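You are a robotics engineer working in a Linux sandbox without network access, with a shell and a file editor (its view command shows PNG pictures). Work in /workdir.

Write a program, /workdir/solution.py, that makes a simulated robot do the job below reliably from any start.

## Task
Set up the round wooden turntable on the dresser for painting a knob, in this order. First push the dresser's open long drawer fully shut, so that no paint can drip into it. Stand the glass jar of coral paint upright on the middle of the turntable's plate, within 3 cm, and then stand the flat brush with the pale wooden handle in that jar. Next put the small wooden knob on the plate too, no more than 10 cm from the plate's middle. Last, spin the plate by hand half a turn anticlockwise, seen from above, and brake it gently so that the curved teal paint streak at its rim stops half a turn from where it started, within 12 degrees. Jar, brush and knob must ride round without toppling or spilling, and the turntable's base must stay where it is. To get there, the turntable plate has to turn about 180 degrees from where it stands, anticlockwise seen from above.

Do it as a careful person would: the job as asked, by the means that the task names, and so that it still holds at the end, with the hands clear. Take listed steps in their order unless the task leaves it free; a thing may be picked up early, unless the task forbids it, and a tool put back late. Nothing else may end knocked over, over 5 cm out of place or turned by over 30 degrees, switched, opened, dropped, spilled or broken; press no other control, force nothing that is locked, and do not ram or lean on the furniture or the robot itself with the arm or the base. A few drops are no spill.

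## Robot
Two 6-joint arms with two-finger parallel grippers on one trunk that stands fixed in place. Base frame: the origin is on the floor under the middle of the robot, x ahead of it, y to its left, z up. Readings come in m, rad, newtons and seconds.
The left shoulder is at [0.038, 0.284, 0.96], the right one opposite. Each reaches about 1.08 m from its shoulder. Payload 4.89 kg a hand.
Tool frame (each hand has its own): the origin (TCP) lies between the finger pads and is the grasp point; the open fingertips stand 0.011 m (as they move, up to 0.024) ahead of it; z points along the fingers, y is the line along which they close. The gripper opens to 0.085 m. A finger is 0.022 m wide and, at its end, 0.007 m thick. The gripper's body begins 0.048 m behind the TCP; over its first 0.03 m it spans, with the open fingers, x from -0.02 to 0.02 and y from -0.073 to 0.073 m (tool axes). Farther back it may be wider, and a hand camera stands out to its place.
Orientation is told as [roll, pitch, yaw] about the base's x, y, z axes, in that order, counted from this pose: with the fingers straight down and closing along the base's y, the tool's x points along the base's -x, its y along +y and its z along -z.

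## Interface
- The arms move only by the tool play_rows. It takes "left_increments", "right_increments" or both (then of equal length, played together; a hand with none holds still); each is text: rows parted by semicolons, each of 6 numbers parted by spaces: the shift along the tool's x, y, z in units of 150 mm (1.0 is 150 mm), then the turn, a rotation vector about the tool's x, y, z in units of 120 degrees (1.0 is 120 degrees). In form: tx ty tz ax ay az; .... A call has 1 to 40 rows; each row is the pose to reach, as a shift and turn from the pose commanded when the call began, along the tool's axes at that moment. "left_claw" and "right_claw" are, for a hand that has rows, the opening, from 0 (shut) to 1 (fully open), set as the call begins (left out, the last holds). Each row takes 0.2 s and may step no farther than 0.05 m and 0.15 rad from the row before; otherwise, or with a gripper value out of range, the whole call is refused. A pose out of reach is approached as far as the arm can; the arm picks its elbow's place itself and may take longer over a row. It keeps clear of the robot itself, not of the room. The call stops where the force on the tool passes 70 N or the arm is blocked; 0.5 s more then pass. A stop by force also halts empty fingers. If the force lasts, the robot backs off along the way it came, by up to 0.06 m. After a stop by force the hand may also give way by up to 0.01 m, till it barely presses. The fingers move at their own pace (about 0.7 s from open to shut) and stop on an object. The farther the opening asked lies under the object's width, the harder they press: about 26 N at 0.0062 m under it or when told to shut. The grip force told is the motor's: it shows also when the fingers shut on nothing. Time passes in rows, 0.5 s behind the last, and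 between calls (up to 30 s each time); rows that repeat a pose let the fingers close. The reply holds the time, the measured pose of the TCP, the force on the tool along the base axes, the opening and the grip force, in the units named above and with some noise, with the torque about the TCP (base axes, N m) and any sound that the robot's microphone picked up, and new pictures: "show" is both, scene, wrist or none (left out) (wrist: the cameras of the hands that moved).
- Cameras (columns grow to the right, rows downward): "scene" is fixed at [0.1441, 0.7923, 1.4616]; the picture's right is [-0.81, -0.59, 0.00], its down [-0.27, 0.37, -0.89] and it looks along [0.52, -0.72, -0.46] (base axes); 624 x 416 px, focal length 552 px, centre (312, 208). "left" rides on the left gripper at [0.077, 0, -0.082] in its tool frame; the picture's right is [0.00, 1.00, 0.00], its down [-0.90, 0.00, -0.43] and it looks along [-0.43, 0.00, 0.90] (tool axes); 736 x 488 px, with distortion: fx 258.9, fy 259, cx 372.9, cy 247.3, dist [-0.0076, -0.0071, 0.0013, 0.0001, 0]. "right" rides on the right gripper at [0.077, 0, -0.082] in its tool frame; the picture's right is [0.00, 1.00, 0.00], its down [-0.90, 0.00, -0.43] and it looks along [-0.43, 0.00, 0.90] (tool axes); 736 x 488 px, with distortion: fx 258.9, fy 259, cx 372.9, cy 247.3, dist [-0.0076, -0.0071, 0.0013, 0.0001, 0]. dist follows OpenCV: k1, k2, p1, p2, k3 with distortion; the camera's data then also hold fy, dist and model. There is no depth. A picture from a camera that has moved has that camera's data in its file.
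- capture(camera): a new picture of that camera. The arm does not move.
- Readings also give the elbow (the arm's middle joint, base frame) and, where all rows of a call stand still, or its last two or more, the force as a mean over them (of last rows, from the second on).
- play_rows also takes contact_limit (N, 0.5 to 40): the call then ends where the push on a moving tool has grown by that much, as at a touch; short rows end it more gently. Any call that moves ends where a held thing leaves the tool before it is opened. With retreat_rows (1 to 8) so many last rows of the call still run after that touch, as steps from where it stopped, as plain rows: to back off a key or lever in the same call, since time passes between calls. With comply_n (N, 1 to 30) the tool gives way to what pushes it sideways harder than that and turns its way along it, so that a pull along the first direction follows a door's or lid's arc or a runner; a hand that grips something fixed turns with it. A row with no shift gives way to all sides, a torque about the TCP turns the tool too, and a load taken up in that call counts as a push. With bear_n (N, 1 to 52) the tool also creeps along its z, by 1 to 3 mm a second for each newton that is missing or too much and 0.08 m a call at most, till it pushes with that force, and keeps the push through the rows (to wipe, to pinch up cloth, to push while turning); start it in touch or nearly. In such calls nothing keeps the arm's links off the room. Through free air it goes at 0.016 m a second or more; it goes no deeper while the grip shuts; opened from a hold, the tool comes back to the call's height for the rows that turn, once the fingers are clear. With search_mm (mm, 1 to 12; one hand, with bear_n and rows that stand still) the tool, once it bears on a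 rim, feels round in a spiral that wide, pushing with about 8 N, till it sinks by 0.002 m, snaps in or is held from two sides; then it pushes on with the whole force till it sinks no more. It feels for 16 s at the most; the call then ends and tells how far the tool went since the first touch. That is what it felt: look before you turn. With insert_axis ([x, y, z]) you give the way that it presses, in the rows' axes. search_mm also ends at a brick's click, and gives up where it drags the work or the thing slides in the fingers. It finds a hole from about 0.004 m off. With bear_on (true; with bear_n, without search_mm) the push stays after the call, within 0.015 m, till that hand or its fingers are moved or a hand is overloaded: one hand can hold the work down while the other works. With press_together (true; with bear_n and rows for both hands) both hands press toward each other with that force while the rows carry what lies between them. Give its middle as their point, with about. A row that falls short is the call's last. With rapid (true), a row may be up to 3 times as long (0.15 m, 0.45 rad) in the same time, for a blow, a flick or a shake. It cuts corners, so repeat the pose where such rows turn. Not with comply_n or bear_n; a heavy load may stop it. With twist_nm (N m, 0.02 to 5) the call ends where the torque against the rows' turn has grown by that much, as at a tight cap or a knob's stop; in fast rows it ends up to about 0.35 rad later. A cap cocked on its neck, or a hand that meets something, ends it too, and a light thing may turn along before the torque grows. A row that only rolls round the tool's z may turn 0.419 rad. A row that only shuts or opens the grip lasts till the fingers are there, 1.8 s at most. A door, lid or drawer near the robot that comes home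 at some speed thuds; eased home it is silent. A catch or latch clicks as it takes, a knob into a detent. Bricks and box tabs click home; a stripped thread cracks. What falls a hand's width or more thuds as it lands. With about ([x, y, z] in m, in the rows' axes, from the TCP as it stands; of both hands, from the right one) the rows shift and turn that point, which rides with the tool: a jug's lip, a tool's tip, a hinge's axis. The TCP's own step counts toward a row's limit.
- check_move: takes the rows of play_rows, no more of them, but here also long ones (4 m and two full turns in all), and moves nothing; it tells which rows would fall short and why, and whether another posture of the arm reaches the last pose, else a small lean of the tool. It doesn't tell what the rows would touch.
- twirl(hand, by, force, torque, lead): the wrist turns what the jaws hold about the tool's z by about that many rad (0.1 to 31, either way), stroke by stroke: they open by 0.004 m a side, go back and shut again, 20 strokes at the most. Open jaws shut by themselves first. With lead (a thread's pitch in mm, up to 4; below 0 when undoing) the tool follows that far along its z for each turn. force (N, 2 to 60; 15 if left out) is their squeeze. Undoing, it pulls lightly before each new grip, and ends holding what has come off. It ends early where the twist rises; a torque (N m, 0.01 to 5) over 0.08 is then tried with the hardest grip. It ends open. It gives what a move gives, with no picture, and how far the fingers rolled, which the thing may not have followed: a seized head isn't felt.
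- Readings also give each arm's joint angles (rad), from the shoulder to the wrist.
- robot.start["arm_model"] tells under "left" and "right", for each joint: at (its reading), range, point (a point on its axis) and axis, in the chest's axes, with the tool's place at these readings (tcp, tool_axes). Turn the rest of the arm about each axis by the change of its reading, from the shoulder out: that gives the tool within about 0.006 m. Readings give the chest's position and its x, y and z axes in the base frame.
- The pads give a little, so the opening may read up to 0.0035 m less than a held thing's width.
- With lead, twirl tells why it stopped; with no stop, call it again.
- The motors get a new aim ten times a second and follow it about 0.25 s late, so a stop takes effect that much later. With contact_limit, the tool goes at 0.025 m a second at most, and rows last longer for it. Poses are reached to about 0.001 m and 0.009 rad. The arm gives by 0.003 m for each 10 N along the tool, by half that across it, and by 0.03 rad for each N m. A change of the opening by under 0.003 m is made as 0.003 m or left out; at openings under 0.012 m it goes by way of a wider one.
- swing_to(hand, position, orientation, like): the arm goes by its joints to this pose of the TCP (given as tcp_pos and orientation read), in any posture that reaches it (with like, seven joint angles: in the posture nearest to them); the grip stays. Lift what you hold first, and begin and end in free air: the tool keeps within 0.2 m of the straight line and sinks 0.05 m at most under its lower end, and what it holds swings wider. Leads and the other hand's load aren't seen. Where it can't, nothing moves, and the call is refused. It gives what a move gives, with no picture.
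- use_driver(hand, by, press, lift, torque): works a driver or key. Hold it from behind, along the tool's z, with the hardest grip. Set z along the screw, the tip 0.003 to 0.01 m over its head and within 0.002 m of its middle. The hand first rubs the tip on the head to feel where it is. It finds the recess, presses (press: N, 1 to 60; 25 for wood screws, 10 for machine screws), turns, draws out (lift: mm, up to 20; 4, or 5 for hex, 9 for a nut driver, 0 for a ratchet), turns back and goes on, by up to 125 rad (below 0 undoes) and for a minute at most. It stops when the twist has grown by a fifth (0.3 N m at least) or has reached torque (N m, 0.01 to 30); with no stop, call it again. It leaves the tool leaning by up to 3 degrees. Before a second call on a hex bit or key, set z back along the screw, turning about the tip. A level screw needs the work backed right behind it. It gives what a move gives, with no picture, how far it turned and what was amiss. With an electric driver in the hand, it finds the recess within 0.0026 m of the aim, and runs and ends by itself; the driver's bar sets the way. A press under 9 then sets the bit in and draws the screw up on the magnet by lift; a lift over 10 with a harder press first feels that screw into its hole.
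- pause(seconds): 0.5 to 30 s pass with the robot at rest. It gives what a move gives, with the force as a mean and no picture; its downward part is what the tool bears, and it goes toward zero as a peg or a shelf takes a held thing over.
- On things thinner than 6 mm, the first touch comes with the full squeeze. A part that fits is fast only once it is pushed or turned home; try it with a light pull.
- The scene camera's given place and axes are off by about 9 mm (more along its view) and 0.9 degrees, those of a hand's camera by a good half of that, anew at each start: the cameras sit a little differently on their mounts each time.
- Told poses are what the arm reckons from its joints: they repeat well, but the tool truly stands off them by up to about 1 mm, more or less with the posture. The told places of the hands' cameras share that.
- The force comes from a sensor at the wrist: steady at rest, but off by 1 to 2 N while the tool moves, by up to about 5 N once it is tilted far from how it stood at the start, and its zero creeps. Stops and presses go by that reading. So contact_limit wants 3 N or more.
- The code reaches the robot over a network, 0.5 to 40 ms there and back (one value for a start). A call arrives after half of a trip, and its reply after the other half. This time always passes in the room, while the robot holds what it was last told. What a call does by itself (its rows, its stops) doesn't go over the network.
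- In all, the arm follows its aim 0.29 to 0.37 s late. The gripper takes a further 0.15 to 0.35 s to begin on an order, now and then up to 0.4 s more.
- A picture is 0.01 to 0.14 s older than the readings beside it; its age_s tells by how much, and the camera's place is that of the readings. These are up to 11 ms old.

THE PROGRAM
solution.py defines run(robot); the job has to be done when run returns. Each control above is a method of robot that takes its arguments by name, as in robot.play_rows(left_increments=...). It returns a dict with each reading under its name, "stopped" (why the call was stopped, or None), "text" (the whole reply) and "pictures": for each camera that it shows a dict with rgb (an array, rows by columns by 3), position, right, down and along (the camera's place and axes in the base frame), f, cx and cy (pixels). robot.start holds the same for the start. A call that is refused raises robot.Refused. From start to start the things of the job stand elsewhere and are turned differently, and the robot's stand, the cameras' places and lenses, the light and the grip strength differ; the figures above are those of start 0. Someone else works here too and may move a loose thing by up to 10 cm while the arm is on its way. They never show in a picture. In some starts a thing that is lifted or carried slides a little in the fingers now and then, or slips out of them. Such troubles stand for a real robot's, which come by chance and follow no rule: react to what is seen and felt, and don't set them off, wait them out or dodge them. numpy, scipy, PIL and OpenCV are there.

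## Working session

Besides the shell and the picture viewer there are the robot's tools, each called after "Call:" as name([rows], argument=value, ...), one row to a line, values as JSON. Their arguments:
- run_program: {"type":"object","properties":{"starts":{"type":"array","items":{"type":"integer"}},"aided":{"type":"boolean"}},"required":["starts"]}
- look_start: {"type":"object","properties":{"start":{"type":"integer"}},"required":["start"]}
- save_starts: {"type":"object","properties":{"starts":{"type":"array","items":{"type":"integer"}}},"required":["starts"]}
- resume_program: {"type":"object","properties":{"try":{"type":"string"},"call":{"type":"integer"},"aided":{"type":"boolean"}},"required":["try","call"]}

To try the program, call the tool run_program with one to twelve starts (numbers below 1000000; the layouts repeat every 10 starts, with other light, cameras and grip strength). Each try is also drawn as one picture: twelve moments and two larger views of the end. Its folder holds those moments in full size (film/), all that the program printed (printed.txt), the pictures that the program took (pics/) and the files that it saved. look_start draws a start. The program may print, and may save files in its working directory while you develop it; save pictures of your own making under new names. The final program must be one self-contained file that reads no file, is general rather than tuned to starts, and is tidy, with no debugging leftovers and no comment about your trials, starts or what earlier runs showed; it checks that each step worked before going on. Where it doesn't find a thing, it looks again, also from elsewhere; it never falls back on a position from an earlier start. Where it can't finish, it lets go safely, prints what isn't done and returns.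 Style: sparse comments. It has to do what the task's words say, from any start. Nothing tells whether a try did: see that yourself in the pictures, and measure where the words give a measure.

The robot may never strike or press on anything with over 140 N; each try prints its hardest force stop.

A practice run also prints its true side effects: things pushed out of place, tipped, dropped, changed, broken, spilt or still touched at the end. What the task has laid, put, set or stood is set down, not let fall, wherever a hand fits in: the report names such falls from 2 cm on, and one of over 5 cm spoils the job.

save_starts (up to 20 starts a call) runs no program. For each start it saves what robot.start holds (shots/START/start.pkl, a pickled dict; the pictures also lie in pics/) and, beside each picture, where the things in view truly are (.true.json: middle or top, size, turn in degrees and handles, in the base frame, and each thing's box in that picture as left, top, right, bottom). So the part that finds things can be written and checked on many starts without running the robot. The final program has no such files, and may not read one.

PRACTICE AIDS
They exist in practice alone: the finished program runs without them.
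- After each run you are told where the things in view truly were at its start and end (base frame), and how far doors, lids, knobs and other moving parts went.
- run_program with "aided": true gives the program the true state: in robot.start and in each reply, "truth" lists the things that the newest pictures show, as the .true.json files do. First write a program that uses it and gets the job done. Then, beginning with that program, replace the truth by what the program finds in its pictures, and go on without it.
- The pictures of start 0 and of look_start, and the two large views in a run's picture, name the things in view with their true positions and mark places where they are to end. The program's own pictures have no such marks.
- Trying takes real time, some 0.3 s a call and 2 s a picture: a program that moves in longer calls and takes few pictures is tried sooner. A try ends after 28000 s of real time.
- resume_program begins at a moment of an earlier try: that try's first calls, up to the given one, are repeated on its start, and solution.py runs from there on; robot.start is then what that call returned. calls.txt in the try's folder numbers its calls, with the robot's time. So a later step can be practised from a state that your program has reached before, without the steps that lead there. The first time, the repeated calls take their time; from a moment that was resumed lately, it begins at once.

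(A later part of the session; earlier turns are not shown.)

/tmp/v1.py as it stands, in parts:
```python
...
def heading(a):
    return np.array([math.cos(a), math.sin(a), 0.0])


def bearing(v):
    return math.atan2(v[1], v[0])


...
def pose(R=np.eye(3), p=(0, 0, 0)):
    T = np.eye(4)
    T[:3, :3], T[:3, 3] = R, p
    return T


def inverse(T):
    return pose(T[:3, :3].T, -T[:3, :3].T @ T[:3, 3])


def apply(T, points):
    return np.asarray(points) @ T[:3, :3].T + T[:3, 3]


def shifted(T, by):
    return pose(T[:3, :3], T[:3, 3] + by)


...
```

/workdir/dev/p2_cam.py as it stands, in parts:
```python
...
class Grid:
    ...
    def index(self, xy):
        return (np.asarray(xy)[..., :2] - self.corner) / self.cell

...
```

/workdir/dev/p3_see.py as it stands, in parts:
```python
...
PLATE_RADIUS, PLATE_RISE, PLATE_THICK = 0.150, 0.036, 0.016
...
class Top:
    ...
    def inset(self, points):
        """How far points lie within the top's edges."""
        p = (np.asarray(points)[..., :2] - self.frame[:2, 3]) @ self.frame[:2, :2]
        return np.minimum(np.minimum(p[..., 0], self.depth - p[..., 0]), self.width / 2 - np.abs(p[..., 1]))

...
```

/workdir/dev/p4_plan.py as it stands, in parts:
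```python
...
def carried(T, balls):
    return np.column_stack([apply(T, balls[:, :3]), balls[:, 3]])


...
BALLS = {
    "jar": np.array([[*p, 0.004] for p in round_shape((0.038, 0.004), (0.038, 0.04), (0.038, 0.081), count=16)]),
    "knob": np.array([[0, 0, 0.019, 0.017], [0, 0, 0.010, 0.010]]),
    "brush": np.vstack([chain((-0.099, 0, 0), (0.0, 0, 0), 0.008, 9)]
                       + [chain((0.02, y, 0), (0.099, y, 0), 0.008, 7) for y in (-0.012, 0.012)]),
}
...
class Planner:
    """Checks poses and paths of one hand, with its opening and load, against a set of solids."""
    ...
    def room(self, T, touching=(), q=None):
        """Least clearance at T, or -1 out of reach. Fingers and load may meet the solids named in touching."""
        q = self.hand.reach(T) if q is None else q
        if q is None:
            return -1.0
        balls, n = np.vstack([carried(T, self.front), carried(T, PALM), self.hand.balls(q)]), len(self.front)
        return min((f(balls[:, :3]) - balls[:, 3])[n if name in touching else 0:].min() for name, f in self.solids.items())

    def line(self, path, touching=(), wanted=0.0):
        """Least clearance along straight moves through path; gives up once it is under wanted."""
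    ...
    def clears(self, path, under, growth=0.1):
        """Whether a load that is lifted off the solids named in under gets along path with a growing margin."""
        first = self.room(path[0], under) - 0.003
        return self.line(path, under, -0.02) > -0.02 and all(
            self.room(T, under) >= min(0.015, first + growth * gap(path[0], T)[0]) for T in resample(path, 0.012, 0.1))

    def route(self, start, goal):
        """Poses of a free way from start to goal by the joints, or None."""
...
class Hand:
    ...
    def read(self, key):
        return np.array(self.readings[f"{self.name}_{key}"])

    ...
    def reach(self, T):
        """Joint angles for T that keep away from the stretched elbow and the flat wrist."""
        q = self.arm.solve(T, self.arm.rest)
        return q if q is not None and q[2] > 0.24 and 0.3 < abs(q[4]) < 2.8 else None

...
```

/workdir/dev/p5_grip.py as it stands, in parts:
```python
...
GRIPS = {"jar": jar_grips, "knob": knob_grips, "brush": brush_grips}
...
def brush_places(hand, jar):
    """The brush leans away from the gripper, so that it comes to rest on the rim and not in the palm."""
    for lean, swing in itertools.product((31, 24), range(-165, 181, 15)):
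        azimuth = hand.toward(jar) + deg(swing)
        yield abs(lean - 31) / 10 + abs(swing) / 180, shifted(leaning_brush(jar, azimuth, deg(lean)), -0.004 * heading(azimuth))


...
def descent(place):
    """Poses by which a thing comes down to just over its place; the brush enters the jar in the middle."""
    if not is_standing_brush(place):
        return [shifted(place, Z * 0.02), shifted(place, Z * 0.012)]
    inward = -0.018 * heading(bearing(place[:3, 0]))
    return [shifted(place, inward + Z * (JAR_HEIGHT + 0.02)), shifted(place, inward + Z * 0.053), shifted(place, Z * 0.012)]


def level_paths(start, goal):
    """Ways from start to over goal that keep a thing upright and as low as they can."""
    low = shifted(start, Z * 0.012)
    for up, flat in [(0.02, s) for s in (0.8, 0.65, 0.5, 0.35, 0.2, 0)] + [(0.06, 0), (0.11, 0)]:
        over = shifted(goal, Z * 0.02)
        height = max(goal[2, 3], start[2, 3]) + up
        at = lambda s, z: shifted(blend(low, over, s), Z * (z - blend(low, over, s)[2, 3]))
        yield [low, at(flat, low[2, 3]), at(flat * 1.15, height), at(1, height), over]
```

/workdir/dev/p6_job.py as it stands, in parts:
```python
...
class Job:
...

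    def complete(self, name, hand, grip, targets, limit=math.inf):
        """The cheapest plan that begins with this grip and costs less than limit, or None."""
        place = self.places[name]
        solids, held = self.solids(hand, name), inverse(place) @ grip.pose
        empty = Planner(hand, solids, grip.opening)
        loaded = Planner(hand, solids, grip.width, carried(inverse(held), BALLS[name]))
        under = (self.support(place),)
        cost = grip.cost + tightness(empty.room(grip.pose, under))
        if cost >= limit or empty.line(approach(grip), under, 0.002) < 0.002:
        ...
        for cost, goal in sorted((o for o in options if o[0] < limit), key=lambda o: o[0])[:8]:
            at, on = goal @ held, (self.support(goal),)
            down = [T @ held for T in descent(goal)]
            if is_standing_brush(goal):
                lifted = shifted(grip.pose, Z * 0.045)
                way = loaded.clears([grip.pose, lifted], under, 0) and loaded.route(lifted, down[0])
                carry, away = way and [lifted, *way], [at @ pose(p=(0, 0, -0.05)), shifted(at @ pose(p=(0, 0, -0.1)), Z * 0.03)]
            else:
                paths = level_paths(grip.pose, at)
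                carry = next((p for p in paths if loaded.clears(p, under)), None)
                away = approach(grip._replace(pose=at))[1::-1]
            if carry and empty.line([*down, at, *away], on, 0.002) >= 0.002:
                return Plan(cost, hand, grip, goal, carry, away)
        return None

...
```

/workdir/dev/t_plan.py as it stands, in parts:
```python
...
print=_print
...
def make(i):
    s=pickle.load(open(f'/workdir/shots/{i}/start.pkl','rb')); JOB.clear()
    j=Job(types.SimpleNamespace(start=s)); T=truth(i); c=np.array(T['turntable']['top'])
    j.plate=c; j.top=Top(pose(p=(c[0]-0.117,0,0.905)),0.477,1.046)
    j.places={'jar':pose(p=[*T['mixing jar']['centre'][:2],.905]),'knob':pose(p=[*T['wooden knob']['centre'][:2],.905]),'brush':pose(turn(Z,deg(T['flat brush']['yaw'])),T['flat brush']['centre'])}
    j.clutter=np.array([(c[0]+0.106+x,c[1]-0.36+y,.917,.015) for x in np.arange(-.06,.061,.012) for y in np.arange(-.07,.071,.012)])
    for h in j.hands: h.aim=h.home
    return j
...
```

```bash
cd /workdir/dev; cat p1_base.py p2_cam.py; cat x_debug.py t_common.py t_plan.py build.py
```

```text
import collections
import contextlib
import functools
import itertools
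import math

import cv2
import numpy as np
from scipy import ndimage
from scipy.optimize import least_squares
from scipy.spatial import cKDTree
from scipy.spatial.distance import cdist
from scipy.spatial.transform import Rotation

HANDS = ("left", "right")
X, Y, Z = np.eye(3)
FINGERS_DOWN = np.diag([-1.0, 1.0, -1.0])
deg = math.radians


class Trouble(Exception):
    """A step that could not be done."""


# ---------------------------------------------------------------- geometry

def unit(v):
    v = np.asarray(v, float)
    return v / np.linalg.norm(v)


def wrap(a):
    return (a + math.pi) % (2 * math.pi) - math.pi


def heading(a):
    return np.array([math.cos(a), math.sin(a), 0.0])


def bearing(v):
    return math.atan2(v[1], v[0])


def cross(a, b):
    return np.array([a[1] * b[2] - a[2] * b[1], a[2] * b[0] - a[0] * b[2], a[0] * b[1] - a[1] * b[0]])


def turn(axis, angle):
    return cv2.Rodrigues(np.asarray(axis, float) * angle)[0]


def rotvec(R):
    return Rotation.from_matrix(R).as_rotvec()


def pose(R=np.eye(3), p=(0, 0, 0)):
    T = np.eye(4)
    T[:3, :3], T[:3, 3] = R, p
    return T


def inverse(T):
    return pose(T[:3, :3].T, -T[:3, :3].T @ T[:3, 3])


def apply(T, points):
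    return np.asarray(points) @ T[:3, :3].T + T[:3, 3]


def shifted(T, by):
    return pose(T[:3, :3], T[:3, 3] + by)


def tool(p, yaw=0.0, tilt=0.0, roll=0.0):
    """Tool pose whose fingers lean by tilt from straight down toward the heading yaw."""
    return pose(turn(Z, yaw) @ turn(Y, -tilt) @ FINGERS_DOWN @ turn(Z, roll), p)


def gap(A, B):
    return np.linalg.norm(B[:3, 3] - A[:3, 3]), np.linalg.norm(rotvec(A[:3, :3].T @ B[:3, :3]))


def blend(A, B, s):
    R = A[:3, :3] @ turn(rotvec(A[:3, :3].T @ B[:3, :3]), s)
    return pose(R, A[:3, 3] + s * (B[:3, 3] - A[:3, 3]))


def resample(path, step, step_turn, ease=False, count=None):
    """Poses along a polyline of poses, without its first one."""
    spans = [max(d / step, a / step_turn, 1e-9) for d, a in (gap(A, B) for A, B in zip(path, path[1:]))]
    marks = np.concatenate([[0], np.cumsum(spans)])
    count = count or max(1, math.ceil(marks[-1] * (1.5 if ease else 1)))
    s = np.arange(1, count + 1) / count
    if ease:
        s = s * s * (3 - 2 * s)
    out = []
    for at in s * marks[-1]:
        i = min(np.searchsorted(marks, at, "right") - 1, len(spans) - 1)
        out.append(blend(path[i], path[i + 1], (at - marks[i]) / spans[i]))
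    return out


def angle_about(axis, a, b):
    return math.atan2(axis @ cross(a, b), a @ b - (axis @ a) * (axis @ b))


# ---------------------------------------------------------------- arm model

class Arm:
    """Kinematics of a six-joint arm whose second to fourth axes are parallel."""

    REAL = [0, 1, 3, 4, 5, 6]

    def __init__(self, model, chest):
        self.rest = np.array(model["at"])[self.REAL]
        self.low, self.high = np.array(model["range"])[self.REAL].T
        self.point = apply(chest, np.array(model["point"])[self.REAL])
        self.axis = np.array([unit(chest[:3, :3] @ model["axis"][i]) for i in self.REAL])
        axes = Rotation.from_matrix(np.array(model["tool_axes"]).T).as_matrix()
        self.tcp = chest @ pose(axes, model["tcp"])
        self.base = self.point[0]
        z = self.tcp[:3, 2]
        self.hand_length = (self.tcp[:3, 3] - self.point[4]) @ z
        self.wrist = self.tcp[:3, 3] - self.hand_length * z

    def frames(self, q):
        """Displacement of each link from the model's posture."""
        out, T = [], np.eye(4)
        for a, p, d in zip(self.axis, self.point, q - self.rest):
            R = turn(a, d)
            T = T @ pose(R, p - R @ p)
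            out.append(T)
        return out

    def forward(self, q):
        return self.frames(q)[-1] @ self.tcp

    def solve(self, T, like):
        """Joint angles for pose T in the posture of like, or None."""
        a, p, n = self.axis, self.point, self.axis[1]
        wrist = T[:3, 3] - self.hand_length * T[:3, 2] - self.base
        side = (self.wrist - self.base) @ n
        if math.hypot(*wrist[:2]) < abs(side) + 0.05:
            return None
        d = np.zeros(6)
        ahead = cross(n, Z)
        d[0] = a[0][2] * wrap(bearing(wrist) - math.asin(side / math.hypot(*wrist[:2])) - bearing(ahead))
        undo = turn(a[0], -d[0])
        R, wrist = undo @ T[:3, :3], undo @ wrist + self.base
        across = cross(n, R[:, 2])
        if np.linalg.norm(across) < 0.02:
            return None
        across = unit(across) * np.sign(cross(n, self.tcp[:3, 2]) @ a[4]) * np.sign(like[4] * self.rest[4])
        total = angle_about(n, a[4], across)
        R = turn(n, -total) @ R
        d[4] = angle_about(a[4], self.tcp[:3, 2], R[:, 2])
        d[5] = angle_about(a[5], self.tcp[:3, 0], turn(a[4], -d[4]) @ R[:, 0])
        flat = lambda v: v - (v @ n) * n
        upper, fore = flat(p[2] - p[1]), flat(p[3] - p[2])
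        goal = flat(wrist - turn(n, total) @ (self.wrist - p[3]) - p[1])
        c = (goal @ goal - upper @ upper - fore @ fore) / (2 * math.sqrt((upper @ upper) * (fore @ fore)))
        if abs(c) > 1:
            return None
        bent = angle_about(n, upper, fore)
        d[2] = math.copysign(math.acos(c), bent) - bent
        d[1] = angle_about(n, upper + turn(n, d[2]) @ fore, goal)
        d[3] = (total - d[1] - d[2]) * np.sign(a[3] @ n)
        d[2] *= np.sign(a[2] @ n)
        middle = (self.low + self.high) / 2
        q = middle + wrap(self.rest + d - middle)
        return q if np.all(q > self.low + 0.05) and np.all(q < self.high - 0.05) else None


# ---------------------------------------------------------------- cameras

CAMERA = pose(np.array([[0, 1, 0], [-0.9028, 0, -0.43], [-0.43, 0, 0.9028]]).T, (0.077, 0, -0.081))


def tip_ahead(opening):
    return 0.024 - 0.013 * (max(opening, 0) / 0.085) ** 2.7


class Grid:
    """A raster on a level plane: rows run along x, columns along y."""

    def __init__(self, middle, half, cell):
        half = np.broadcast_to(half, 2)
        self.cell = cell
        self.corner = np.asarray(middle[:2], float) - half
        self.shape = tuple(np.round(2 * half / cell).astype(int) + 1)
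        self.xy = self.place(np.moveaxis(np.indices(self.shape), 0, -1))

    def place(self, index):
        return self.corner + np.asarray(index) * self.cell

    def index(self, xy):
        return (np.asarray(xy)[..., :2] - self.corner) / self.cell

    def points(self, z):
        return np.dstack([self.xy, np.full(self.shape, z)])

    def distance(self, p):
        return np.linalg.norm(self.xy - np.asarray(p)[:2], axis=-1)


class View:
    """A hand camera's picture. mounts holds each camera's correction to its told place."""

    def __init__(self, hand, picture, mounts, opening=0.085):
        self.hand, self.mounts, self.opening = hand, mounts, opening
        self.rgb = np.asarray(picture["rgb"], np.float32)
        axes = np.array([picture["right"], picture["down"], picture["along"]]).T
        self.told = pose(Rotation.from_matrix(axes).as_matrix(), picture["position"])
        self.f = np.array([picture["f"], picture.get("fy", picture["f"])])
        self.centre = np.array([picture["cx"], picture["cy"]])
        self.dist = np.array(picture.get("dist", np.zeros(5)), float)
        self.classes = None

    @property
    def place(self):
        return self.told @ self.mounts[self.hand]

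    @property
    def eye(self):
        return self.place[:3, 3]

    def clear(self):
        """Mask of the pixels that don't show the camera's own gripper."""
        near = np.zeros(self.rgb.shape[:2], np.uint8)
        y = self.opening / 2
        boxes = [(0.014, s * (y - 0.003), s * (y + 0.018), -0.03, tip_ahead(self.opening) + 0.004) for s in (-1, 1)]
        boxes += [(0.022, s * min(y, 0.01), s * (y + 0.045), -0.075, -0.018) for s in (-1, 1)]
        boxes += [(0.04, -0.04, 0.04, -0.085, -0.064)]
        for x, y0, y1, z0, z1 in boxes:
            corners = list(itertools.product((-x, x), (y0, y1), (z0, z1)))
            cv2.fillConvexPoly(near, self.hull(apply(inverse(CAMERA @ self.mounts[self.hand]), corners)), 1)
        warm, yellow, light = colours(blur(self.rgb, 1))
        drab = (warm + yellow < 0.25) | (light < 3.9)
        return cv2.dilate(near & drab, np.ones((5, 5))) == 0

    def hull(self, own):
        """Rough outline in pixels of points given in the camera's own axes."""
        uv = own[:, :2] / np.maximum(own[:, 2:], 0.003) * self.f + self.centre
        return cv2.convexHull(np.round(np.clip(uv, -20000, 20000)).astype(np.int32))

    def project(self, points):
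        c = apply(inverse(self.place), points)
        depth = np.maximum(c[..., 2], 1e-6)
        x, y = np.clip(c[..., 0] / depth, -2, 2), np.clip(c[..., 1] / depth, -2, 2)
        k1, k2, p1, p2, k3 = self.dist
        r = x * x + y * y
        u = x * k + 2 * p1 * x * y + p2 * (r + 2 * x * x)
        v = y * k + 2 * p2 * x * y + p1 * (r + 2 * y * y)
        uv = np.stack([u, v], -1) * self.f + self.centre
        return np.where(((depth > 0.01) & (r < 3.9))[..., None], uv, -1000.0)

    def directions(self, uv):
        """Lines of sight in the camera's own axes."""
        K = np.array([[self.f[0], 0, self.centre[0]], [0, self.f[1], self.centre[1]], [0, 0, 1]])
        n = cv2.undistortPoints(np.asarray(uv, float).reshape(-1, 1, 2), K, self.dist)[:, 0]
        return np.column_stack([n, np.ones(len(n))])

    def on_plane(self, uv, z):
        rays = self.directions(uv) @ self.place[:3, :3].T
        return self.eye + rays * ((z - self.eye[2]) / rays[:, 2])[:, None]

    def sample(self, points, image=None):
        """Picture values at an array of points, and which of the points are in sight."""
        points = np.asarray(points)
        uv = self.project(points).astype(np.float32)
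        uv = uv if points.ndim == 3 else uv.reshape(1, -1, 2)
        image = self.rgb if image is None else image
        values = cv2.remap(image, uv, None, cv2.INTER_LINEAR, borderMode=cv2.BORDER_REPLICATE)
        seen = cv2.remap(self.clear.astype(np.uint8), uv, None, cv2.INTER_NEAREST) > 0
        return values.reshape(points.shape[:-1] + image.shape[2:]), seen.reshape(points.shape[:-1])


def blur(image, sigma):
    return cv2.GaussianBlur(np.asarray(image, np.float32), (0, 0), sigma)


def colours(rgb):
    """Log ratios red/green and green/blue, and log brightness."""
    r, g, b = np.moveaxis(np.log(rgb + 6.0), -1, 0)
    return r - g, g - b, (r + g) / 2


def yellowness(rgb):
    warm, yellow, _ = colours(rgb)
    return (yellow > 0.75) & (warm > -0.05) & (warm < 0.6)


def peak(score):
    """Sub-cell place of the highest score, or None if it lies on the border."""
    i, j = np.unravel_index(np.argmax(score), score.shape)
    if not (0 < i < score.shape[0] - 1 and 0 < j < score.shape[1] - 1):
        return None
    s = score[i - 1:i + 2, j - 1:j + 2].astype(float)
    slope = np.array([s[2, 1] - s[0, 1], s[1, 2] - s[1, 0]]) / 2
    mixed = (s[2, 2] + s[0, 0] - s[0, 2] - s[2, 0]) / 4
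    curve = -np.array([[s[2, 1] + s[0, 1] - 2 * s[1, 1], mixed], [mixed, s[1, 2] + s[1, 0] - 2 * s[1, 1]]])
    if np.linalg.eigvalsh(curve)[0] < 1e-3:
        return None
    return np.array([i, j]) + np.clip(np.linalg.solve(curve, slope), -1, 1), curve


def rough_height(views):
    """Height at which the pictures of the yellow top agree best."""
    grid = Grid((0.85, 0), (0.45, 0.75), 0.006)
    soft = [blur(v.rgb, 1.5) for v in views]
    costs = {}
    for z in np.arange(0.70, 1.03, 0.01):
        maps = []
        for v, image in zip(views, soft):
            rgb, seen = v.sample(grid.points(z), image)
            maps.append(np.where(seen, yellowness(rgb), np.nan))
        count, votes = np.isfinite(maps).sum(0), np.nansum(maps, 0)
        costs[z] = (votes * (count - votes)).sum() / max((votes * (count - 1)).sum(), 1)
    return min(costs, key=costs.get)


def match_grain(views, z, cell, reach):
    """Patches of the top's grain found in two pictures: (view, view, pixel, pixel, weight)."""
    grid, half = Grid((0.85, 0), (0.45, 0.75), cell), 14
    points, maps = grid.points(z), []
    for v in views:
        rgb, seen = v.sample(points)
        away = points - v.eye
        coarse = (away * away).sum(-1) / (v.f[0] * np.maximum(-away[..., 2], 0.01))
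        wood = blur(yellowness(blur(rgb, 1.5)) & seen & (coarse < 0.004), half / 2) > 0.95
        light = colours(rgb)[2]
        maps.append((blur(light, 0.0012 / cell) - blur(light, 0.008 / cell), wood))
    found, far = [], half + reach
    for (a, (A, wood_a)), (b, (B, wood_b)) in itertools.combinations(enumerate(maps), 2):
        shared = (wood_a & wood_b)[far:-far:half, far:-far:half]
        spots = np.argwhere(shared) * half + far
        here, there, weights = [], [], []
        for i, j in spots[::max(1, len(spots) // 50)]:
            score = cv2.matchTemplate(B[i - far:i + far + 1, j - far:j + far + 1],
                                      A[i - half:i + half + 1, j - half:j + half + 1], cv2.TM_CCOEFF_NORMED)
            best = peak(score) if score.max() > 0.7 else None
            if best is not None:
                here.append([*grid.place((i, j)), z])
                there.append([*grid.place(best[0] - reach + (i, j)), z])
                weights.append(np.linalg.cholesky(best[1] / np.trace(best[1])).T)
        if len(here) >= 4:
            va, vb = views[a], views[b]
            found.append((a, b, va.directions(va.project(here)), vb.directions(vb.project(there)), np.array(weights)))
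    return found


def calibrate(views, mounts):
    """Fit both cameras' mounts and the top's height to the grain seen from several poses."""
    x = np.zeros(13)
    x[12] = rough_height(views)
    nudge = lambda v: pose(turn(v[3:6], 1.0), v[:3])

    def residuals(x, matches, scale):
        fix = dict(zip(HANDS, (nudge(x[:6]), nudge(x[6:12]))))
        places = [v.told @ fix[v.hand] for v in views]

        def spot(k, rays):
            rays = rays @ places[k][:3, :3].T
            return places[k][:2, 3] + rays[:, :2] * ((x[12] - places[k][2, 3]) / rays[:, 2:])

        out = [np.einsum("nij,nj->ni", w, spot(a, ra) - spot(b, rb)).ravel() / scale for a, b, ra, rb, w in matches]
        return np.concatenate(out + [x[:12] / 0.02])

    for cell, reach, scale in ((0.003, 11, 0.002), (0.002, 5, 0.0007), (0.0014, 4, 0.0004)):
        matches = match_grain(views, x[12], cell, reach)
        if sum(len(m[2]) for m in matches) < 100:
            return None
        fit = least_squares(residuals, x, args=(matches, scale), loss="cauchy", x_scale=0.005)
        x = fit.x
        mounts.update(zip(HANDS, (nudge(x[:6]), nudge(x[6:12]))))
        if DEBUG: print('   cal', len(fit.fun) // 2, np.round(np.median(abs(fit.fun)) * scale * 1000, 2), np.round(x * 1000, 1))
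    for v in views:
        del v.clear
    return x[12] + 0.0008 if np.median(abs(fit.fun)) < 1.5 else None


DEBUG = True
LOG = []
import pickle, sys, io, time, traceback
np.set_printoptions(precision=4, suppress=True, linewidth=200)
_run = run
_out = open("trace.txt", "w")
_print = print
def print(*a):
    a = [round(float(v), 3) if isinstance(v, (float, np.floating)) else v for v in a]
    _print(*a, file=_out, flush=True)
    if not str(a[0]).startswith("  ") and not str(a[0]).startswith("Done"):
        _print(*a)
JOB = []
TRUE = {}
NAMES = {"jar": "mixing jar", "knob": "wooden knob", "brush": "flat brush"}
def record(hand, reply):
    truth = {t["name"]: t for t in reply.get("truth") or []}
    TRUE.update({k: dict(v, at=len(LOG)) for k, v in truth.items()})
    j = JOB[0]
    pic = dict(reply["pictures"][hand.name]); pic["rgb"] = np.asarray(pic["rgb"], np.uint8)
    LOG.append(dict(hand=hand.name, pic=pic, opening=float(hand.read("opening")), time=hand.readings["time"], tcp=hand.tcp, truth=truth,
                    places={k: v.copy() for k, v in j.places.items()}, holds={h.name: (h.holds, h.grip, h.aim) for h in j.hands}, caller=[f.name for f in traceback.extract_stack()[-7:-2]]))
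    print("    pic", len(LOG) - 1, hand.name, LOG[-1]["caller"][-3:])
def compare(name, T):
    t = TRUE.get(NAMES[name])
    if T is None:
        print("  FOUND", name, None, t and (t["centre"], t["yaw"], t["tilt"])); return
    c = apply(T, [0, 0, {"jar": 0.0425, "knob": 0.015, "brush": 0}[name]])
    print("  FOUND", name, c.round(3), round(math.degrees(bearing(T[:3, 0]))), round(math.degrees(math.acos(np.clip(T[2, 2], -1, 1)))),
          *(("err", ((c - t["centre"]) * 1000).round(0), "true yaw/tilt", t["yaw"], t["tilt"], "pic", t["at"]) if t else ()))
def describe(name, plan):
    if plan is None:
        print("  PLAN", name, None); return
    z = plan.grip.pose[:3, 2]; held = inverse(JOB[0].places[name]) @ plan.grip.pose; g = (plan.place @ held)[:3, 2]
    print("  PLAN", name, plan.hand.name, "cost %.2f grip %.2f" % (plan.cost, plan.grip.cost), "tilt %.0f yaw %.0f" % (math.degrees(math.acos(-z[2])), math.degrees(bearing(z))),
          "open", plan.grip.opening, "held", held[:3, 3].round(3), "-> tilt %.0f yaw %.0f" % (math.degrees(math.acos(-g[2])), math.degrees(bearing(g))), plan.place[:3, 3].round(3), len(plan.carry))
def run(robot):
    t = time.process_time()
    try:
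        _run(robot)
    finally:
        pickle.dump(LOG, open("log.pkl", "wb"))
        j = JOB[0]
        if j.top:
            pickle.dump(dict(mounts=j.mounts, top=(j.top.frame, j.top.depth, j.top.width), plate=j.plate, clutter=j.clutter, marks=j.marks), open("cal.pkl", "wb"))
        print("  cpu", time.process_time() - t)
import glob,pickle,time,json,sys,types,os
os.chdir('/tmp'); sys.path.insert(0,'/workdir/dev')
for f in sorted(glob.glob('/workdir/dev/p[1-9]_*.py'))+['/workdir/dev/x_debug.py']: exec(compile(open(f).read(),f,'exec'))
print=_print
from mont import mont
def u8(a): return np.clip(a,0,255).astype(np.uint8)
def load(run):
    """job (with top, plate), views, log"""
    d=f'/workdir/runs/{run}'; L=pickle.load(open(d+'/log.pkl','rb')); c=pickle.load(open(d+'/cal.pkl','rb'))
    i=int(run.split('start')[1]); s=pickle.load(open(f'/workdir/shots/{i%10}/start.pkl','rb')); JOB.clear()
    j=Job(types.SimpleNamespace(start=s))
    if isinstance(c,tuple): j.mounts.update(c[0]); j.z=c[1]+0.0007
    else:
        j.mounts.update(c['mounts']); j.top=Top(*c['top']); j.plate=c['plate']; j.clutter=c['clutter']; j.marks=c['marks']; j.z=j.top.z
    L=[l for l in L if l['hand']!='scene']
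    return j,[View(l['hand'],l['pic'],j.mounts,l['opening']) for l in L],L
def show(v):
    c=classes(v); col={'yellow':(110,110,0),'coral':(255,0,0),'tan':(255,200,200),'grey':(0,160,255),'dark':(120,0,160),'teal':(0,255,0)}
    return u8(sum(c[k][...,None]*np.array(col[k]) for k in col)*(0.4+0.6*v.clear[...,None]))
def truth(i):
    T={}
    for c in ('left','right','scene'):
        for t in json.load(open(f'/workdir/shots/{i%10}/pics/000_{c}.true.json'))['things']: T[t['name']]=t
    return T
def gray(a,lo=-1,hi=1): return u8(np.dstack([(a-lo)/(hi-lo)*255]*3))
import glob,pickle,time,json,sys,types,os
os.chdir('/tmp')
for f in sorted(glob.glob('/workdir/dev/p[1-9]_*.py'))+['/workdir/dev/x_debug.py']: exec(compile(open(f).read(),f,'exec'))
print=_print
def truth(i):
    T={}
    for c in ('left','right','scene'):
        for t in json.load(open(f'/workdir/shots/{i%10}/pics/000_{c}.true.json'))['things']: T[t['name']]=t
    return T
def make(i):
    s=pickle.load(open(f'/workdir/shots/{i}/start.pkl','rb')); JOB.clear()
    j=Job(types.SimpleNamespace(start=s)); T=truth(i); c=np.array(T['turntable']['top'])
    j.plate=c; j.top=Top(pose(p=(c[0]-0.117,0,0.905)),0.477,1.046)
    j.places={'jar':pose(p=[*T['mixing jar']['centre'][:2],.905]),'knob':pose(p=[*T['wooden knob']['centre'][:2],.905]),'brush':pose(turn(Z,deg(T['flat brush']['yaw'])),T['flat brush']['centre'])}
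    j.clutter=np.array([(c[0]+0.106+x,c[1]-0.36+y,.917,.015) for x in np.arange(-.06,.061,.012) for y in np.arange(-.07,.071,.012)])
    for h in j.hands: h.aim=h.home
    return j
def jar_t(j): return lambda hand, place, grip: upright_places(hand, place, grip, [(0, j.plate)])
def brush_t(j): return lambda hand, place, grip: brush_places(hand, j.places["jar"][:3, 3])
def knob_t(j):
    def targets(hand, place, grip):
        near = bearing(hand.arm.base - j.plate)
        spots = [(abs(a) / 120, j.plate + 0.078 * heading(near + deg(a))) for a in range(-120, 121, 30)]
        return upright_places(hand, place, grip, spots)
    return targets
if __name__=='__main__':
  for i in range(10):
    j=make(i); print(i)
    for name,t in (('jar',jar_t),('brush',brush_t),('knob',knob_t)):
        t0=time.time(); p=j.plan(name,t(j)); describe(name,p)
        if p is None and name=='brush':
            H=j.handy_places(); p=j.plan(name,lambda *_:H); describe(name,p)
            if p: j.places[name]=p.place; p=j.plan(name,t(j)); describe(name,p)
        if p:
            w=Planner(p.hand,j.solids(p.hand),0.085).route(p.hand.home,approach(p.grip)[0]); j.places[name]=p.place
            w2=Planner(p.hand,j.solids(p.hand),0.085).route(p.away[-1],p.hand.home)
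            print('      %.1fs'%(time.time()-t0),w and len(w),w2 and len(w2))
import glob,sys,re
src=''.join(open(f).read() for f in sorted(glob.glob('/workdir/dev/p[1-9]_*.py')))
if 'final' in sys.argv:
    src=''.join(l for l in src.splitlines(True) if not re.match(r'\s*if DEBUG',l))
    assert 'DEBUG' not in src and 'LOG' not in src
else:
    src+=open('/workdir/dev/x_debug.py').read()
    for a in sys.argv[1:]: src+=open(a).read()
compile(src,'s','exec')
open('/workdir/solution.py','w').write(src); print(len(src.splitlines()),'lines')
```

```bash
cd /workdir/dev; cat > t6.py <<'E'
from t_plan import *
import t_plan
for i in (2,7,8):
    j=make(i); j.places['jar']=pose(p=j.plate)
    name='brush'; place=j.places[name]
    for hand in j.hands:
        grips=sorted(GRIPS[name](hand,place),key=lambda g:g.cost)[:6]
        for grip in grips:
            if hand.reach(grip.pose) is None: continue
            solids, held = j.solids(hand, name), inverse(place) @ grip.pose
            empty = Planner(hand, solids, grip.opening)
            loaded = Planner(hand, solids, grip.width, carried(inverse(held), BALLS[name]))
            lifted = shifted(grip.pose, Z * 0.045)
            print(i,hand.name,round(grip.cost,2),'room',round(empty.room(grip.pose,('top',)),3),round(loaded.room(grip.pose,('top',)),3),round(loaded.room(lifted,('top',)),3),round(loaded.room(lifted),3), loaded.clears([grip.pose, lifted], ('top',), 0))
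            n=0
            for extra,goal in sorted(brush_places(hand,j.plate),key=lambda o:o[0]):
                if hand.reach(goal@held) is None: continue
                down=[T@held for T in descent(goal)]
                r=empty.room(goal@held,('plate',))
                if r<0.002: continue
                at=goal@held
                away=[at @ pose(p=(0, 0, -0.05)), shifted(at @ pose(p=(0, 0, -0.1)), Z * 0.03)]
                print('     ',round(extra,2),round(r,3),'route',bool(loaded.route(lifted,down[0])),'room over',round(loaded.room(down[0]),3),'line',round(empty.line([*down,at,*away],('plate',),0.002),3))
                n+=1
                if n>1: break
E
python3 t6.py
```

```text
2 left 0.4 room -0.012 -0.008 0.009 0.009 True
      0.08 0.05 route True room over 0.028 line 0.055
      0.08 0.05 route True room over 0.028 line 0.055
2 right 0.1 room -0.009 -0.006 0.009 0.009 True
      0.08 0.048 route True room over 0.028 line 0.053
      0.08 0.048 route True room over 0.028 line 0.053
2 right 0.2 room -0.006 -0.002 0.009 0.009 False
      0.08 0.047 route True room over 0.028 line 0.049
      0.08 0.047 route True room over 0.028 line 0.049
2 right 0.3 room -0.009 -0.006 0.009 0.009 True
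      0.0 0.048 route True room over 0.028 line 0.053
      0.08 0.048 route True room over 0.028 line 0.053
2 right 0.4 room -0.006 -0.002 0.009 0.009 False
      0.0 0.025 route True room over 0.028 line 0.03
      0.08 0.025 route True room over 0.028 line 0.03
2 right 0.4 room -0.012 -0.008 0.009 0.009 True
      0.08 0.05 route True room over 0.028 line 0.055
      0.08 0.05 route True room over 0.028 line 0.055
2 right 0.4 room 0.003 0.004 0.009 0.009 False
      0.08 0.025 route True room over 0.028 line 0.031
      0.08 0.025 route True room over 0.028 line 0.031
7 right 0.1 room 0.036 0.004 0.009 0.009 False
      0.08 0.048 route True room over 0.028 line 0.053
      0.08 0.048 route True room over 0.028 line 0.053
7 right 0.2 room 0.044 0.004 0.009 0.009 False
      0.08 0.047 route True room over 0.028 line 0.049
      0.08 0.047 route True room over 0.028 line 0.049
7 right 0.3 room 0.045 0.004 0.009 0.009 False
      0.0 0.048 route True room over 0.028 line 0.053
      0.08 0.048 route True room over 0.028 line 0.053
7 right 0.4 room 0.044 0.004 0.009 0.009 False
      0.0 0.025 route True room over 0.028 line 0.03
      0.08 0.025 route True room over 0.028 line 0.03
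7 right 0.4 room 0.007 0.004 0.009 0.009 False
      0.08 0.05 route True room over 0.028 line 0.055
      0.08 0.05 route True room over 0.028 line 0.055
7 right 0.4 room 0.041 0.004 0.009 0.009 False
      0.08 0.025 route True room over 0.028 line 0.031
      0.08 0.025 route True room over 0.028 line 0.031
8 right 0.1 room 0.032 0.012 0.015 0.015 False
      0.08 0.048 route True room over 0.028 line 0.053
      0.08 0.048 route True room over 0.028 line 0.053
8 right 0.2 room 0.025 0.012 0.015 0.015 False
      0.08 0.047 route True room over 0.028 line 0.049
      0.08 0.047 route True room over 0.028 line 0.049
8 right 0.3 room 0.032 0.012 0.015 0.015 False
      0.0 0.048 route True room over 0.028 line 0.053
      0.08 0.048 route True room over 0.028 line 0.053
8 right 0.4 room 0.025 0.012 0.015 0.015 False
      0.0 0.025 route True room over 0.028 line 0.03
      0.08 0.025 route True room over 0.028 line 0.03
8 right 0.4 room 0.033 0.012 -1.0 -1.0 False
      0.08 0.05 route True room over 0.028 line 0.055
      0.08 0.05 route True room over 0.028 line 0.055
8 right 0.4 room 0.017 0.012 0.015 0.015 False
      0.08 0.025 route True room over 0.028 line 0.031
      0.08 0.025 route True room over 0.028 line 0.031
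```

```bash
cd /workdir/dev; cat > t6.py <<'E'
from t_plan import *
for i in range(10):
    j=make(i)
    for name in ('brush','knob','jar'):
        b=carried(j.places[name],BALLS[name])
        d=np.linalg.norm(b[:,:2]-j.plate[:2],axis=1)-b[:,3]-PLATE_RADIUS
        print(i,name,j.places[name][:3,3].round(3),round(math.degrees(bearing(j.places[name][:3,0]))),'plate gap %.3f'%d.min(),'inset %.3f'%(j.top.inset(b[:,:3])-b[:,3]).min(), end=' | ')
    print()
E
python3 t6.py
```

```text
0 brush [ 0.97  -0.151  0.913] -37 plate gap 0.045 inset 0.006 | 0 knob [0.769 0.457 0.905] 0 plate gap 0.294 inset 0.049 | 0 jar [1.026 0.295 0.905] 0 plate gap 0.240 inset 0.002 | 
1 brush [ 0.902 -0.049  0.913] -71 plate gap 0.024 inset 0.116 | 1 knob [0.887 0.108 0.905] 0 plate gap 0.070 inset 0.166 | 1 jar [0.947 0.307 0.905] 0 plate gap 0.237 inset 0.081 | 
2 brush [ 0.87  -0.179  0.913] -16 plate gap -0.006 inset 0.124 | 2 knob [0.684 0.327 0.905] 0 plate gap 0.169 inset 0.024 | 2 jar [0.871 0.457 0.905] 0 plate gap 0.279 inset 0.024 | 
3 brush [ 0.812 -0.23   0.913] 0 plate gap 0.072 inset 0.062 | 3 knob [0.755 0.226 0.905] 0 plate gap 0.059 inset 0.095 | 3 jar [0.833 0.479 0.905] 0 plate gap 0.293 inset 0.002 | 
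4 brush [ 0.713 -0.146  0.913] 0 plate gap 0.027 inset 0.013 | 4 knob [0.745 0.509 0.905] 0 plate gap 0.293 inset -0.003 | 4 jar [0.674 0.35  0.905] 0 plate gap 0.110 inset 0.039 | 
5 brush [ 0.998 -0.147  0.913] 163 plate gap 0.023 inset 0.019 | 5 knob [0.764 0.272 0.905] 0 plate gap 0.105 inset 0.104 | 5 jar [1.046 0.356 0.905] 0 plate gap 0.265 inset 0.032 | 
6 brush [ 0.836 -0.059  0.913] -99 plate gap 0.020 inset 0.161 | 6 knob [0.783 0.316 0.905] 0 plate gap 0.172 inset 0.190 | 6 jar [0.803 0.405 0.905] 0 plate gap 0.238 inset 0.076 | 
7 brush [ 0.825 -0.138  0.913] 94 plate gap -0.006 inset 0.176 | 7 knob [0.895 0.436 0.905] 0 plate gap 0.328 inset 0.070 | 7 jar [0.973 0.345 0.905] 0 plate gap 0.274 inset 0.005 | 
8 brush [ 0.721 -0.185  0.913] 174 plate gap 0.008 inset 0.070 | 8 knob [0.61  0.43  0.905] 0 plate gap 0.266 inset 0.050 | 8 jar [0.705 0.398 0.905] 0 plate gap 0.209 inset 0.083 | 
9 brush [ 0.768 -0.227  0.913] -9 plate gap 0.057 inset 0.069 | 9 knob [0.643 0.463 0.905] 0 plate gap 0.301 inset 0.033 | 9 jar [0.805 0.236 0.905] 0 plate gap 0.062 inset 0.170 | 
```

```bash
cd /workdir/dev; python3 - <<'E'
s=open('p6_job.py').read()
old=s[s.index("                lifted = shifted(grip.pose, Z * 0.045)"):s.index("            else:\n                paths = level_paths")]
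new='''                lift = next((p for p in lifts(grip.pose, self.outward(name)) if loaded.clears([grip.pose, *p], under, 0)), None)
                way = lift and loaded.route(lift[-1], down[0])
                carry, away = way and lift + way, [at @ pose(p=(0, 0, -0.05)), shifted(at @ pose(p=(0, 0, -0.1)), Z * 0.03)]
'''
s=s.replace(old,new)
s=s.replace('''    def complete(self, name, hand, grip''','''    def outward(self, name):
        """The level direction that leads a thing away from the plate's rim."""
        offsets = apply(self.places[name], BALLS[name][:, :3]) - self.plate
        return heading(bearing(min(offsets, key=np.linalg.norm)))

    def complete(self, name, hand, grip''')
open('p6_job.py','w').write(s)
s=open('p5_grip.py').read()
s=s.replace('''def level_paths(''','''def lifts(start, outward):
    """Ways up from start: straight, or after drawing the thing out from under the plate's rim."""
    yield [shifted(start, Z * 0.045)]
    for by in (0.015, 0.025):
        yield [shifted(start, outward * by + Z * 0.002), shifted(start, outward * (by + 0.005) + Z * 0.045)]


def level_paths(''')
open('p5_grip.py','w').write(s)
E
python3 t_plan.py; python3 build.py
```

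```text
0
  PLAN jar left cost 1.24 grip 1.00 tilt 30 yaw 3 open 0.03 held [-0.007  0.038  0.078] -> tilt 30 yaw -23 [0.71  0.    0.941] 5
      0.2s 26 20
  PLAN brush right cost 0.94 grip 0.60 tilt 30 yaw -37 open 0.047 held [-0.053  0.     0.02 ] -> tilt 29 yaw 23 [0.739 0.012 1.042] 50
      0.2s 28 22
  PLAN knob left cost 0.37 grip 0.00 tilt 20 yaw 13 open 0.06 held [-0.003 -0.001  0.028] -> tilt 20 yaw -23 [0.644 0.042 0.941] 5
      0.1s 21 21
1
  PLAN jar left cost 0.74 grip 0.65 tilt 10 yaw -22 open 0.03 held [-0.016 -0.035  0.078] -> tilt 10 yaw -26 [ 0.71  -0.05   0.941] 5
      0.2s 28 23
  PLAN brush left cost 4.38 grip 2.50 tilt 32 yaw -91 open 0.036000000000000004 held [-0.083  0.003  0.023] -> tilt 30 yaw -5 [ 0.738 -0.064  1.042] 69
      0.6s 28 38
  PLAN knob left cost 0.27 grip 0.00 tilt 20 yaw -11 open 0.06 held [-0.003  0.     0.028] -> tilt 20 yaw -26 [ 0.647 -0.004  0.941] 5
      0.2s 23 21
2
  PLAN jar left cost 0.57 grip 0.33 tilt 10 yaw 13 open 0.03 held [-0.01   0.037  0.078] -> tilt 10 yaw -21 [0.76  0.    0.941] 5
      0.2s 21 22
  PLAN brush right cost 2.08 grip 0.50 tilt 0 yaw 0 open 0.045 held [-0.02  -0.     0.018] -> tilt 59 yaw 36 [0.785 0.018 1.042] 58
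      0.5s 30 80
  PLAN knob left cost 0.28 grip 0.00 tilt 20 yaw 2 open 0.06 held [-0.003 -0.     0.028] -> tilt 20 yaw -21 [0.693 0.04  0.941] 5
      0.1s 21 21
3
  PLAN jar left cost 0.58 grip 0.33 tilt 10 yaw 14 open 0.03 held [-0.011  0.036  0.078] -> tilt 10 yaw -21 [0.76  0.    0.941] 5
      0.2s 20 22
  PLAN brush right cost 0.61 grip 0.10 tilt 15 yaw 0 open 0.047 held [-0.049  0.     0.02 ] -> tilt 44 yaw 36 [0.785 0.018 1.042] 60
      0.2s 23 80
  PLAN knob left cost 0.31 grip 0.00 tilt 20 yaw -6 open 0.06 held [-0.003  0.     0.028] -> tilt 20 yaw -21 [0.693 0.04  0.941] 5
      0.1s 21 21
4
  PLAN jar left cost 0.51 grip 0.33 tilt 10 yaw 4 open 0.03 held [-0.004  0.038  0.078] -> tilt 10 yaw -20 [0.71  0.05  0.941] 5
      0.2s 19 20
  PLAN brush left cost 1.47 grip 0.70 tilt 15 yaw 0 open 0.046 held [-0.079  0.     0.02 ] -> tilt 44 yaw -35 [0.736 0.032 1.042] 52
      0.5s 35 79
  PLAN knob left cost 0.37 grip 0.00 tilt 20 yaw 17 open 0.06 held [-0.003 -0.001  0.028] -> tilt 20 yaw -20 [0.642 0.089 0.941] 5
      0.1s 21 21
5
  PLAN jar left cost 1.24 grip 1.00 tilt 30 yaw 6 open 0.03 held [-0.009  0.037  0.078] -> tilt 30 yaw -21 [0.76  0.    0.941] 5
      0.2s 27 21
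  PLAN brush None
  PLAN brush right cost 2.18 grip 1.04 tilt 42 yaw -17 open 0.047 held [-0.034  0.     0.019] -> tilt 42 yaw -77 [ 0.703 -0.283  0.913] 5
  PLAN brush right cost 0.32 grip 0.10 tilt 15 yaw 103 open 0.047 held [-0.049  0.     0.02 ] -> tilt 44 yaw 6 [0.791 0.003 1.042] 24
      1.6s 19 37
  PLAN knob left cost 0.25 grip 0.00 tilt 20 yaw -2 open 0.06 held [-0.003  0.     0.028] -> tilt 20 yaw -21 [0.693 0.04  0.941] 5
      0.1s 21 21
6
  PLAN jar left cost 0.57 grip 0.33 tilt 10 yaw 9 open 0.03 held [-0.007  0.037  0.078] -> tilt 10 yaw -25 [0.66  0.    0.941] 5
      0.2s 20 20
  PLAN brush left cost 3.54 grip 1.50 tilt 30 yaw -99 open 0.036000000000000004 held [-0.083  0.     0.02 ] -> tilt 29 yaw -10 [ 0.691 -0.005  1.042] 36
      0.5s 28 37
  PLAN knob left cost 0.30 grip 0.00 tilt 20 yaw 2 open 0.06 held [-0.003 -0.     0.028] -> tilt 20 yaw -25 [0.596 0.045 0.941] 5
      0.1s 21 21
7
  PLAN jar left cost 0.91 grip 0.67 tilt 20 yaw 5 open 0.03 held [-0.007  0.038  0.078] -> tilt 20 yaw -25 [0.66  0.    0.941] 5
      0.2s 25 20
  PLAN brush right cost 0.38 grip 0.10 tilt 15 yaw 94 open 0.047 held [-0.049  0.     0.02 ] -> tilt 44 yaw 10 [0.691 0.005 1.042] 39
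      0.1s 24 37
  PLAN knob left cost 0.36 grip 0.00 tilt 20 yaw 11 open 0.06 held [-0.003 -0.001  0.028] -> tilt 20 yaw -25 [0.596 0.045 0.941] 5
      0.2s 22 21
8
  PLAN jar left cost 0.57 grip 0.33 tilt 10 yaw 8 open 0.03 held [-0.007  0.037  0.078] -> tilt 10 yaw -25 [0.66  0.    0.941] 5
      0.2s 19 20
  PLAN brush right cost 0.37 grip 0.10 tilt 15 yaw 174 open 0.047 held [-0.049  0.     0.02 ] -> tilt 44 yaw 10 [0.691 0.005 1.042] 28
      0.1s 38 37
  PLAN knob left cost 0.37 grip 0.00 tilt 20 yaw 11 open 0.06 held [-0.003 -0.001  0.028] -> tilt 20 yaw -25 [0.596 0.045 0.941] 5
      0.1s 20 21
9
  PLAN jar left cost 0.47 grip 0.33 tilt 10 yaw -4 open 0.03 held [0.001 0.038 0.078] -> tilt 10 yaw -23 [0.71  0.    0.941] 5
      0.2s 20 20
  PLAN brush left cost 0.81 grip 0.10 tilt 15 yaw -9 open 0.047 held [-0.049 -0.     0.02 ] -> tilt 44 yaw -38 [ 0.735 -0.019  1.042] 53
      0.3s 31 79
  PLAN knob left cost 0.38 grip 0.00 tilt 20 yaw 14 open 0.06 held [-0.003 -0.001  0.028] -> tilt 20 yaw -23 [0.644 0.042 0.941] 5
      0.1s 20 21
1588 lines
```

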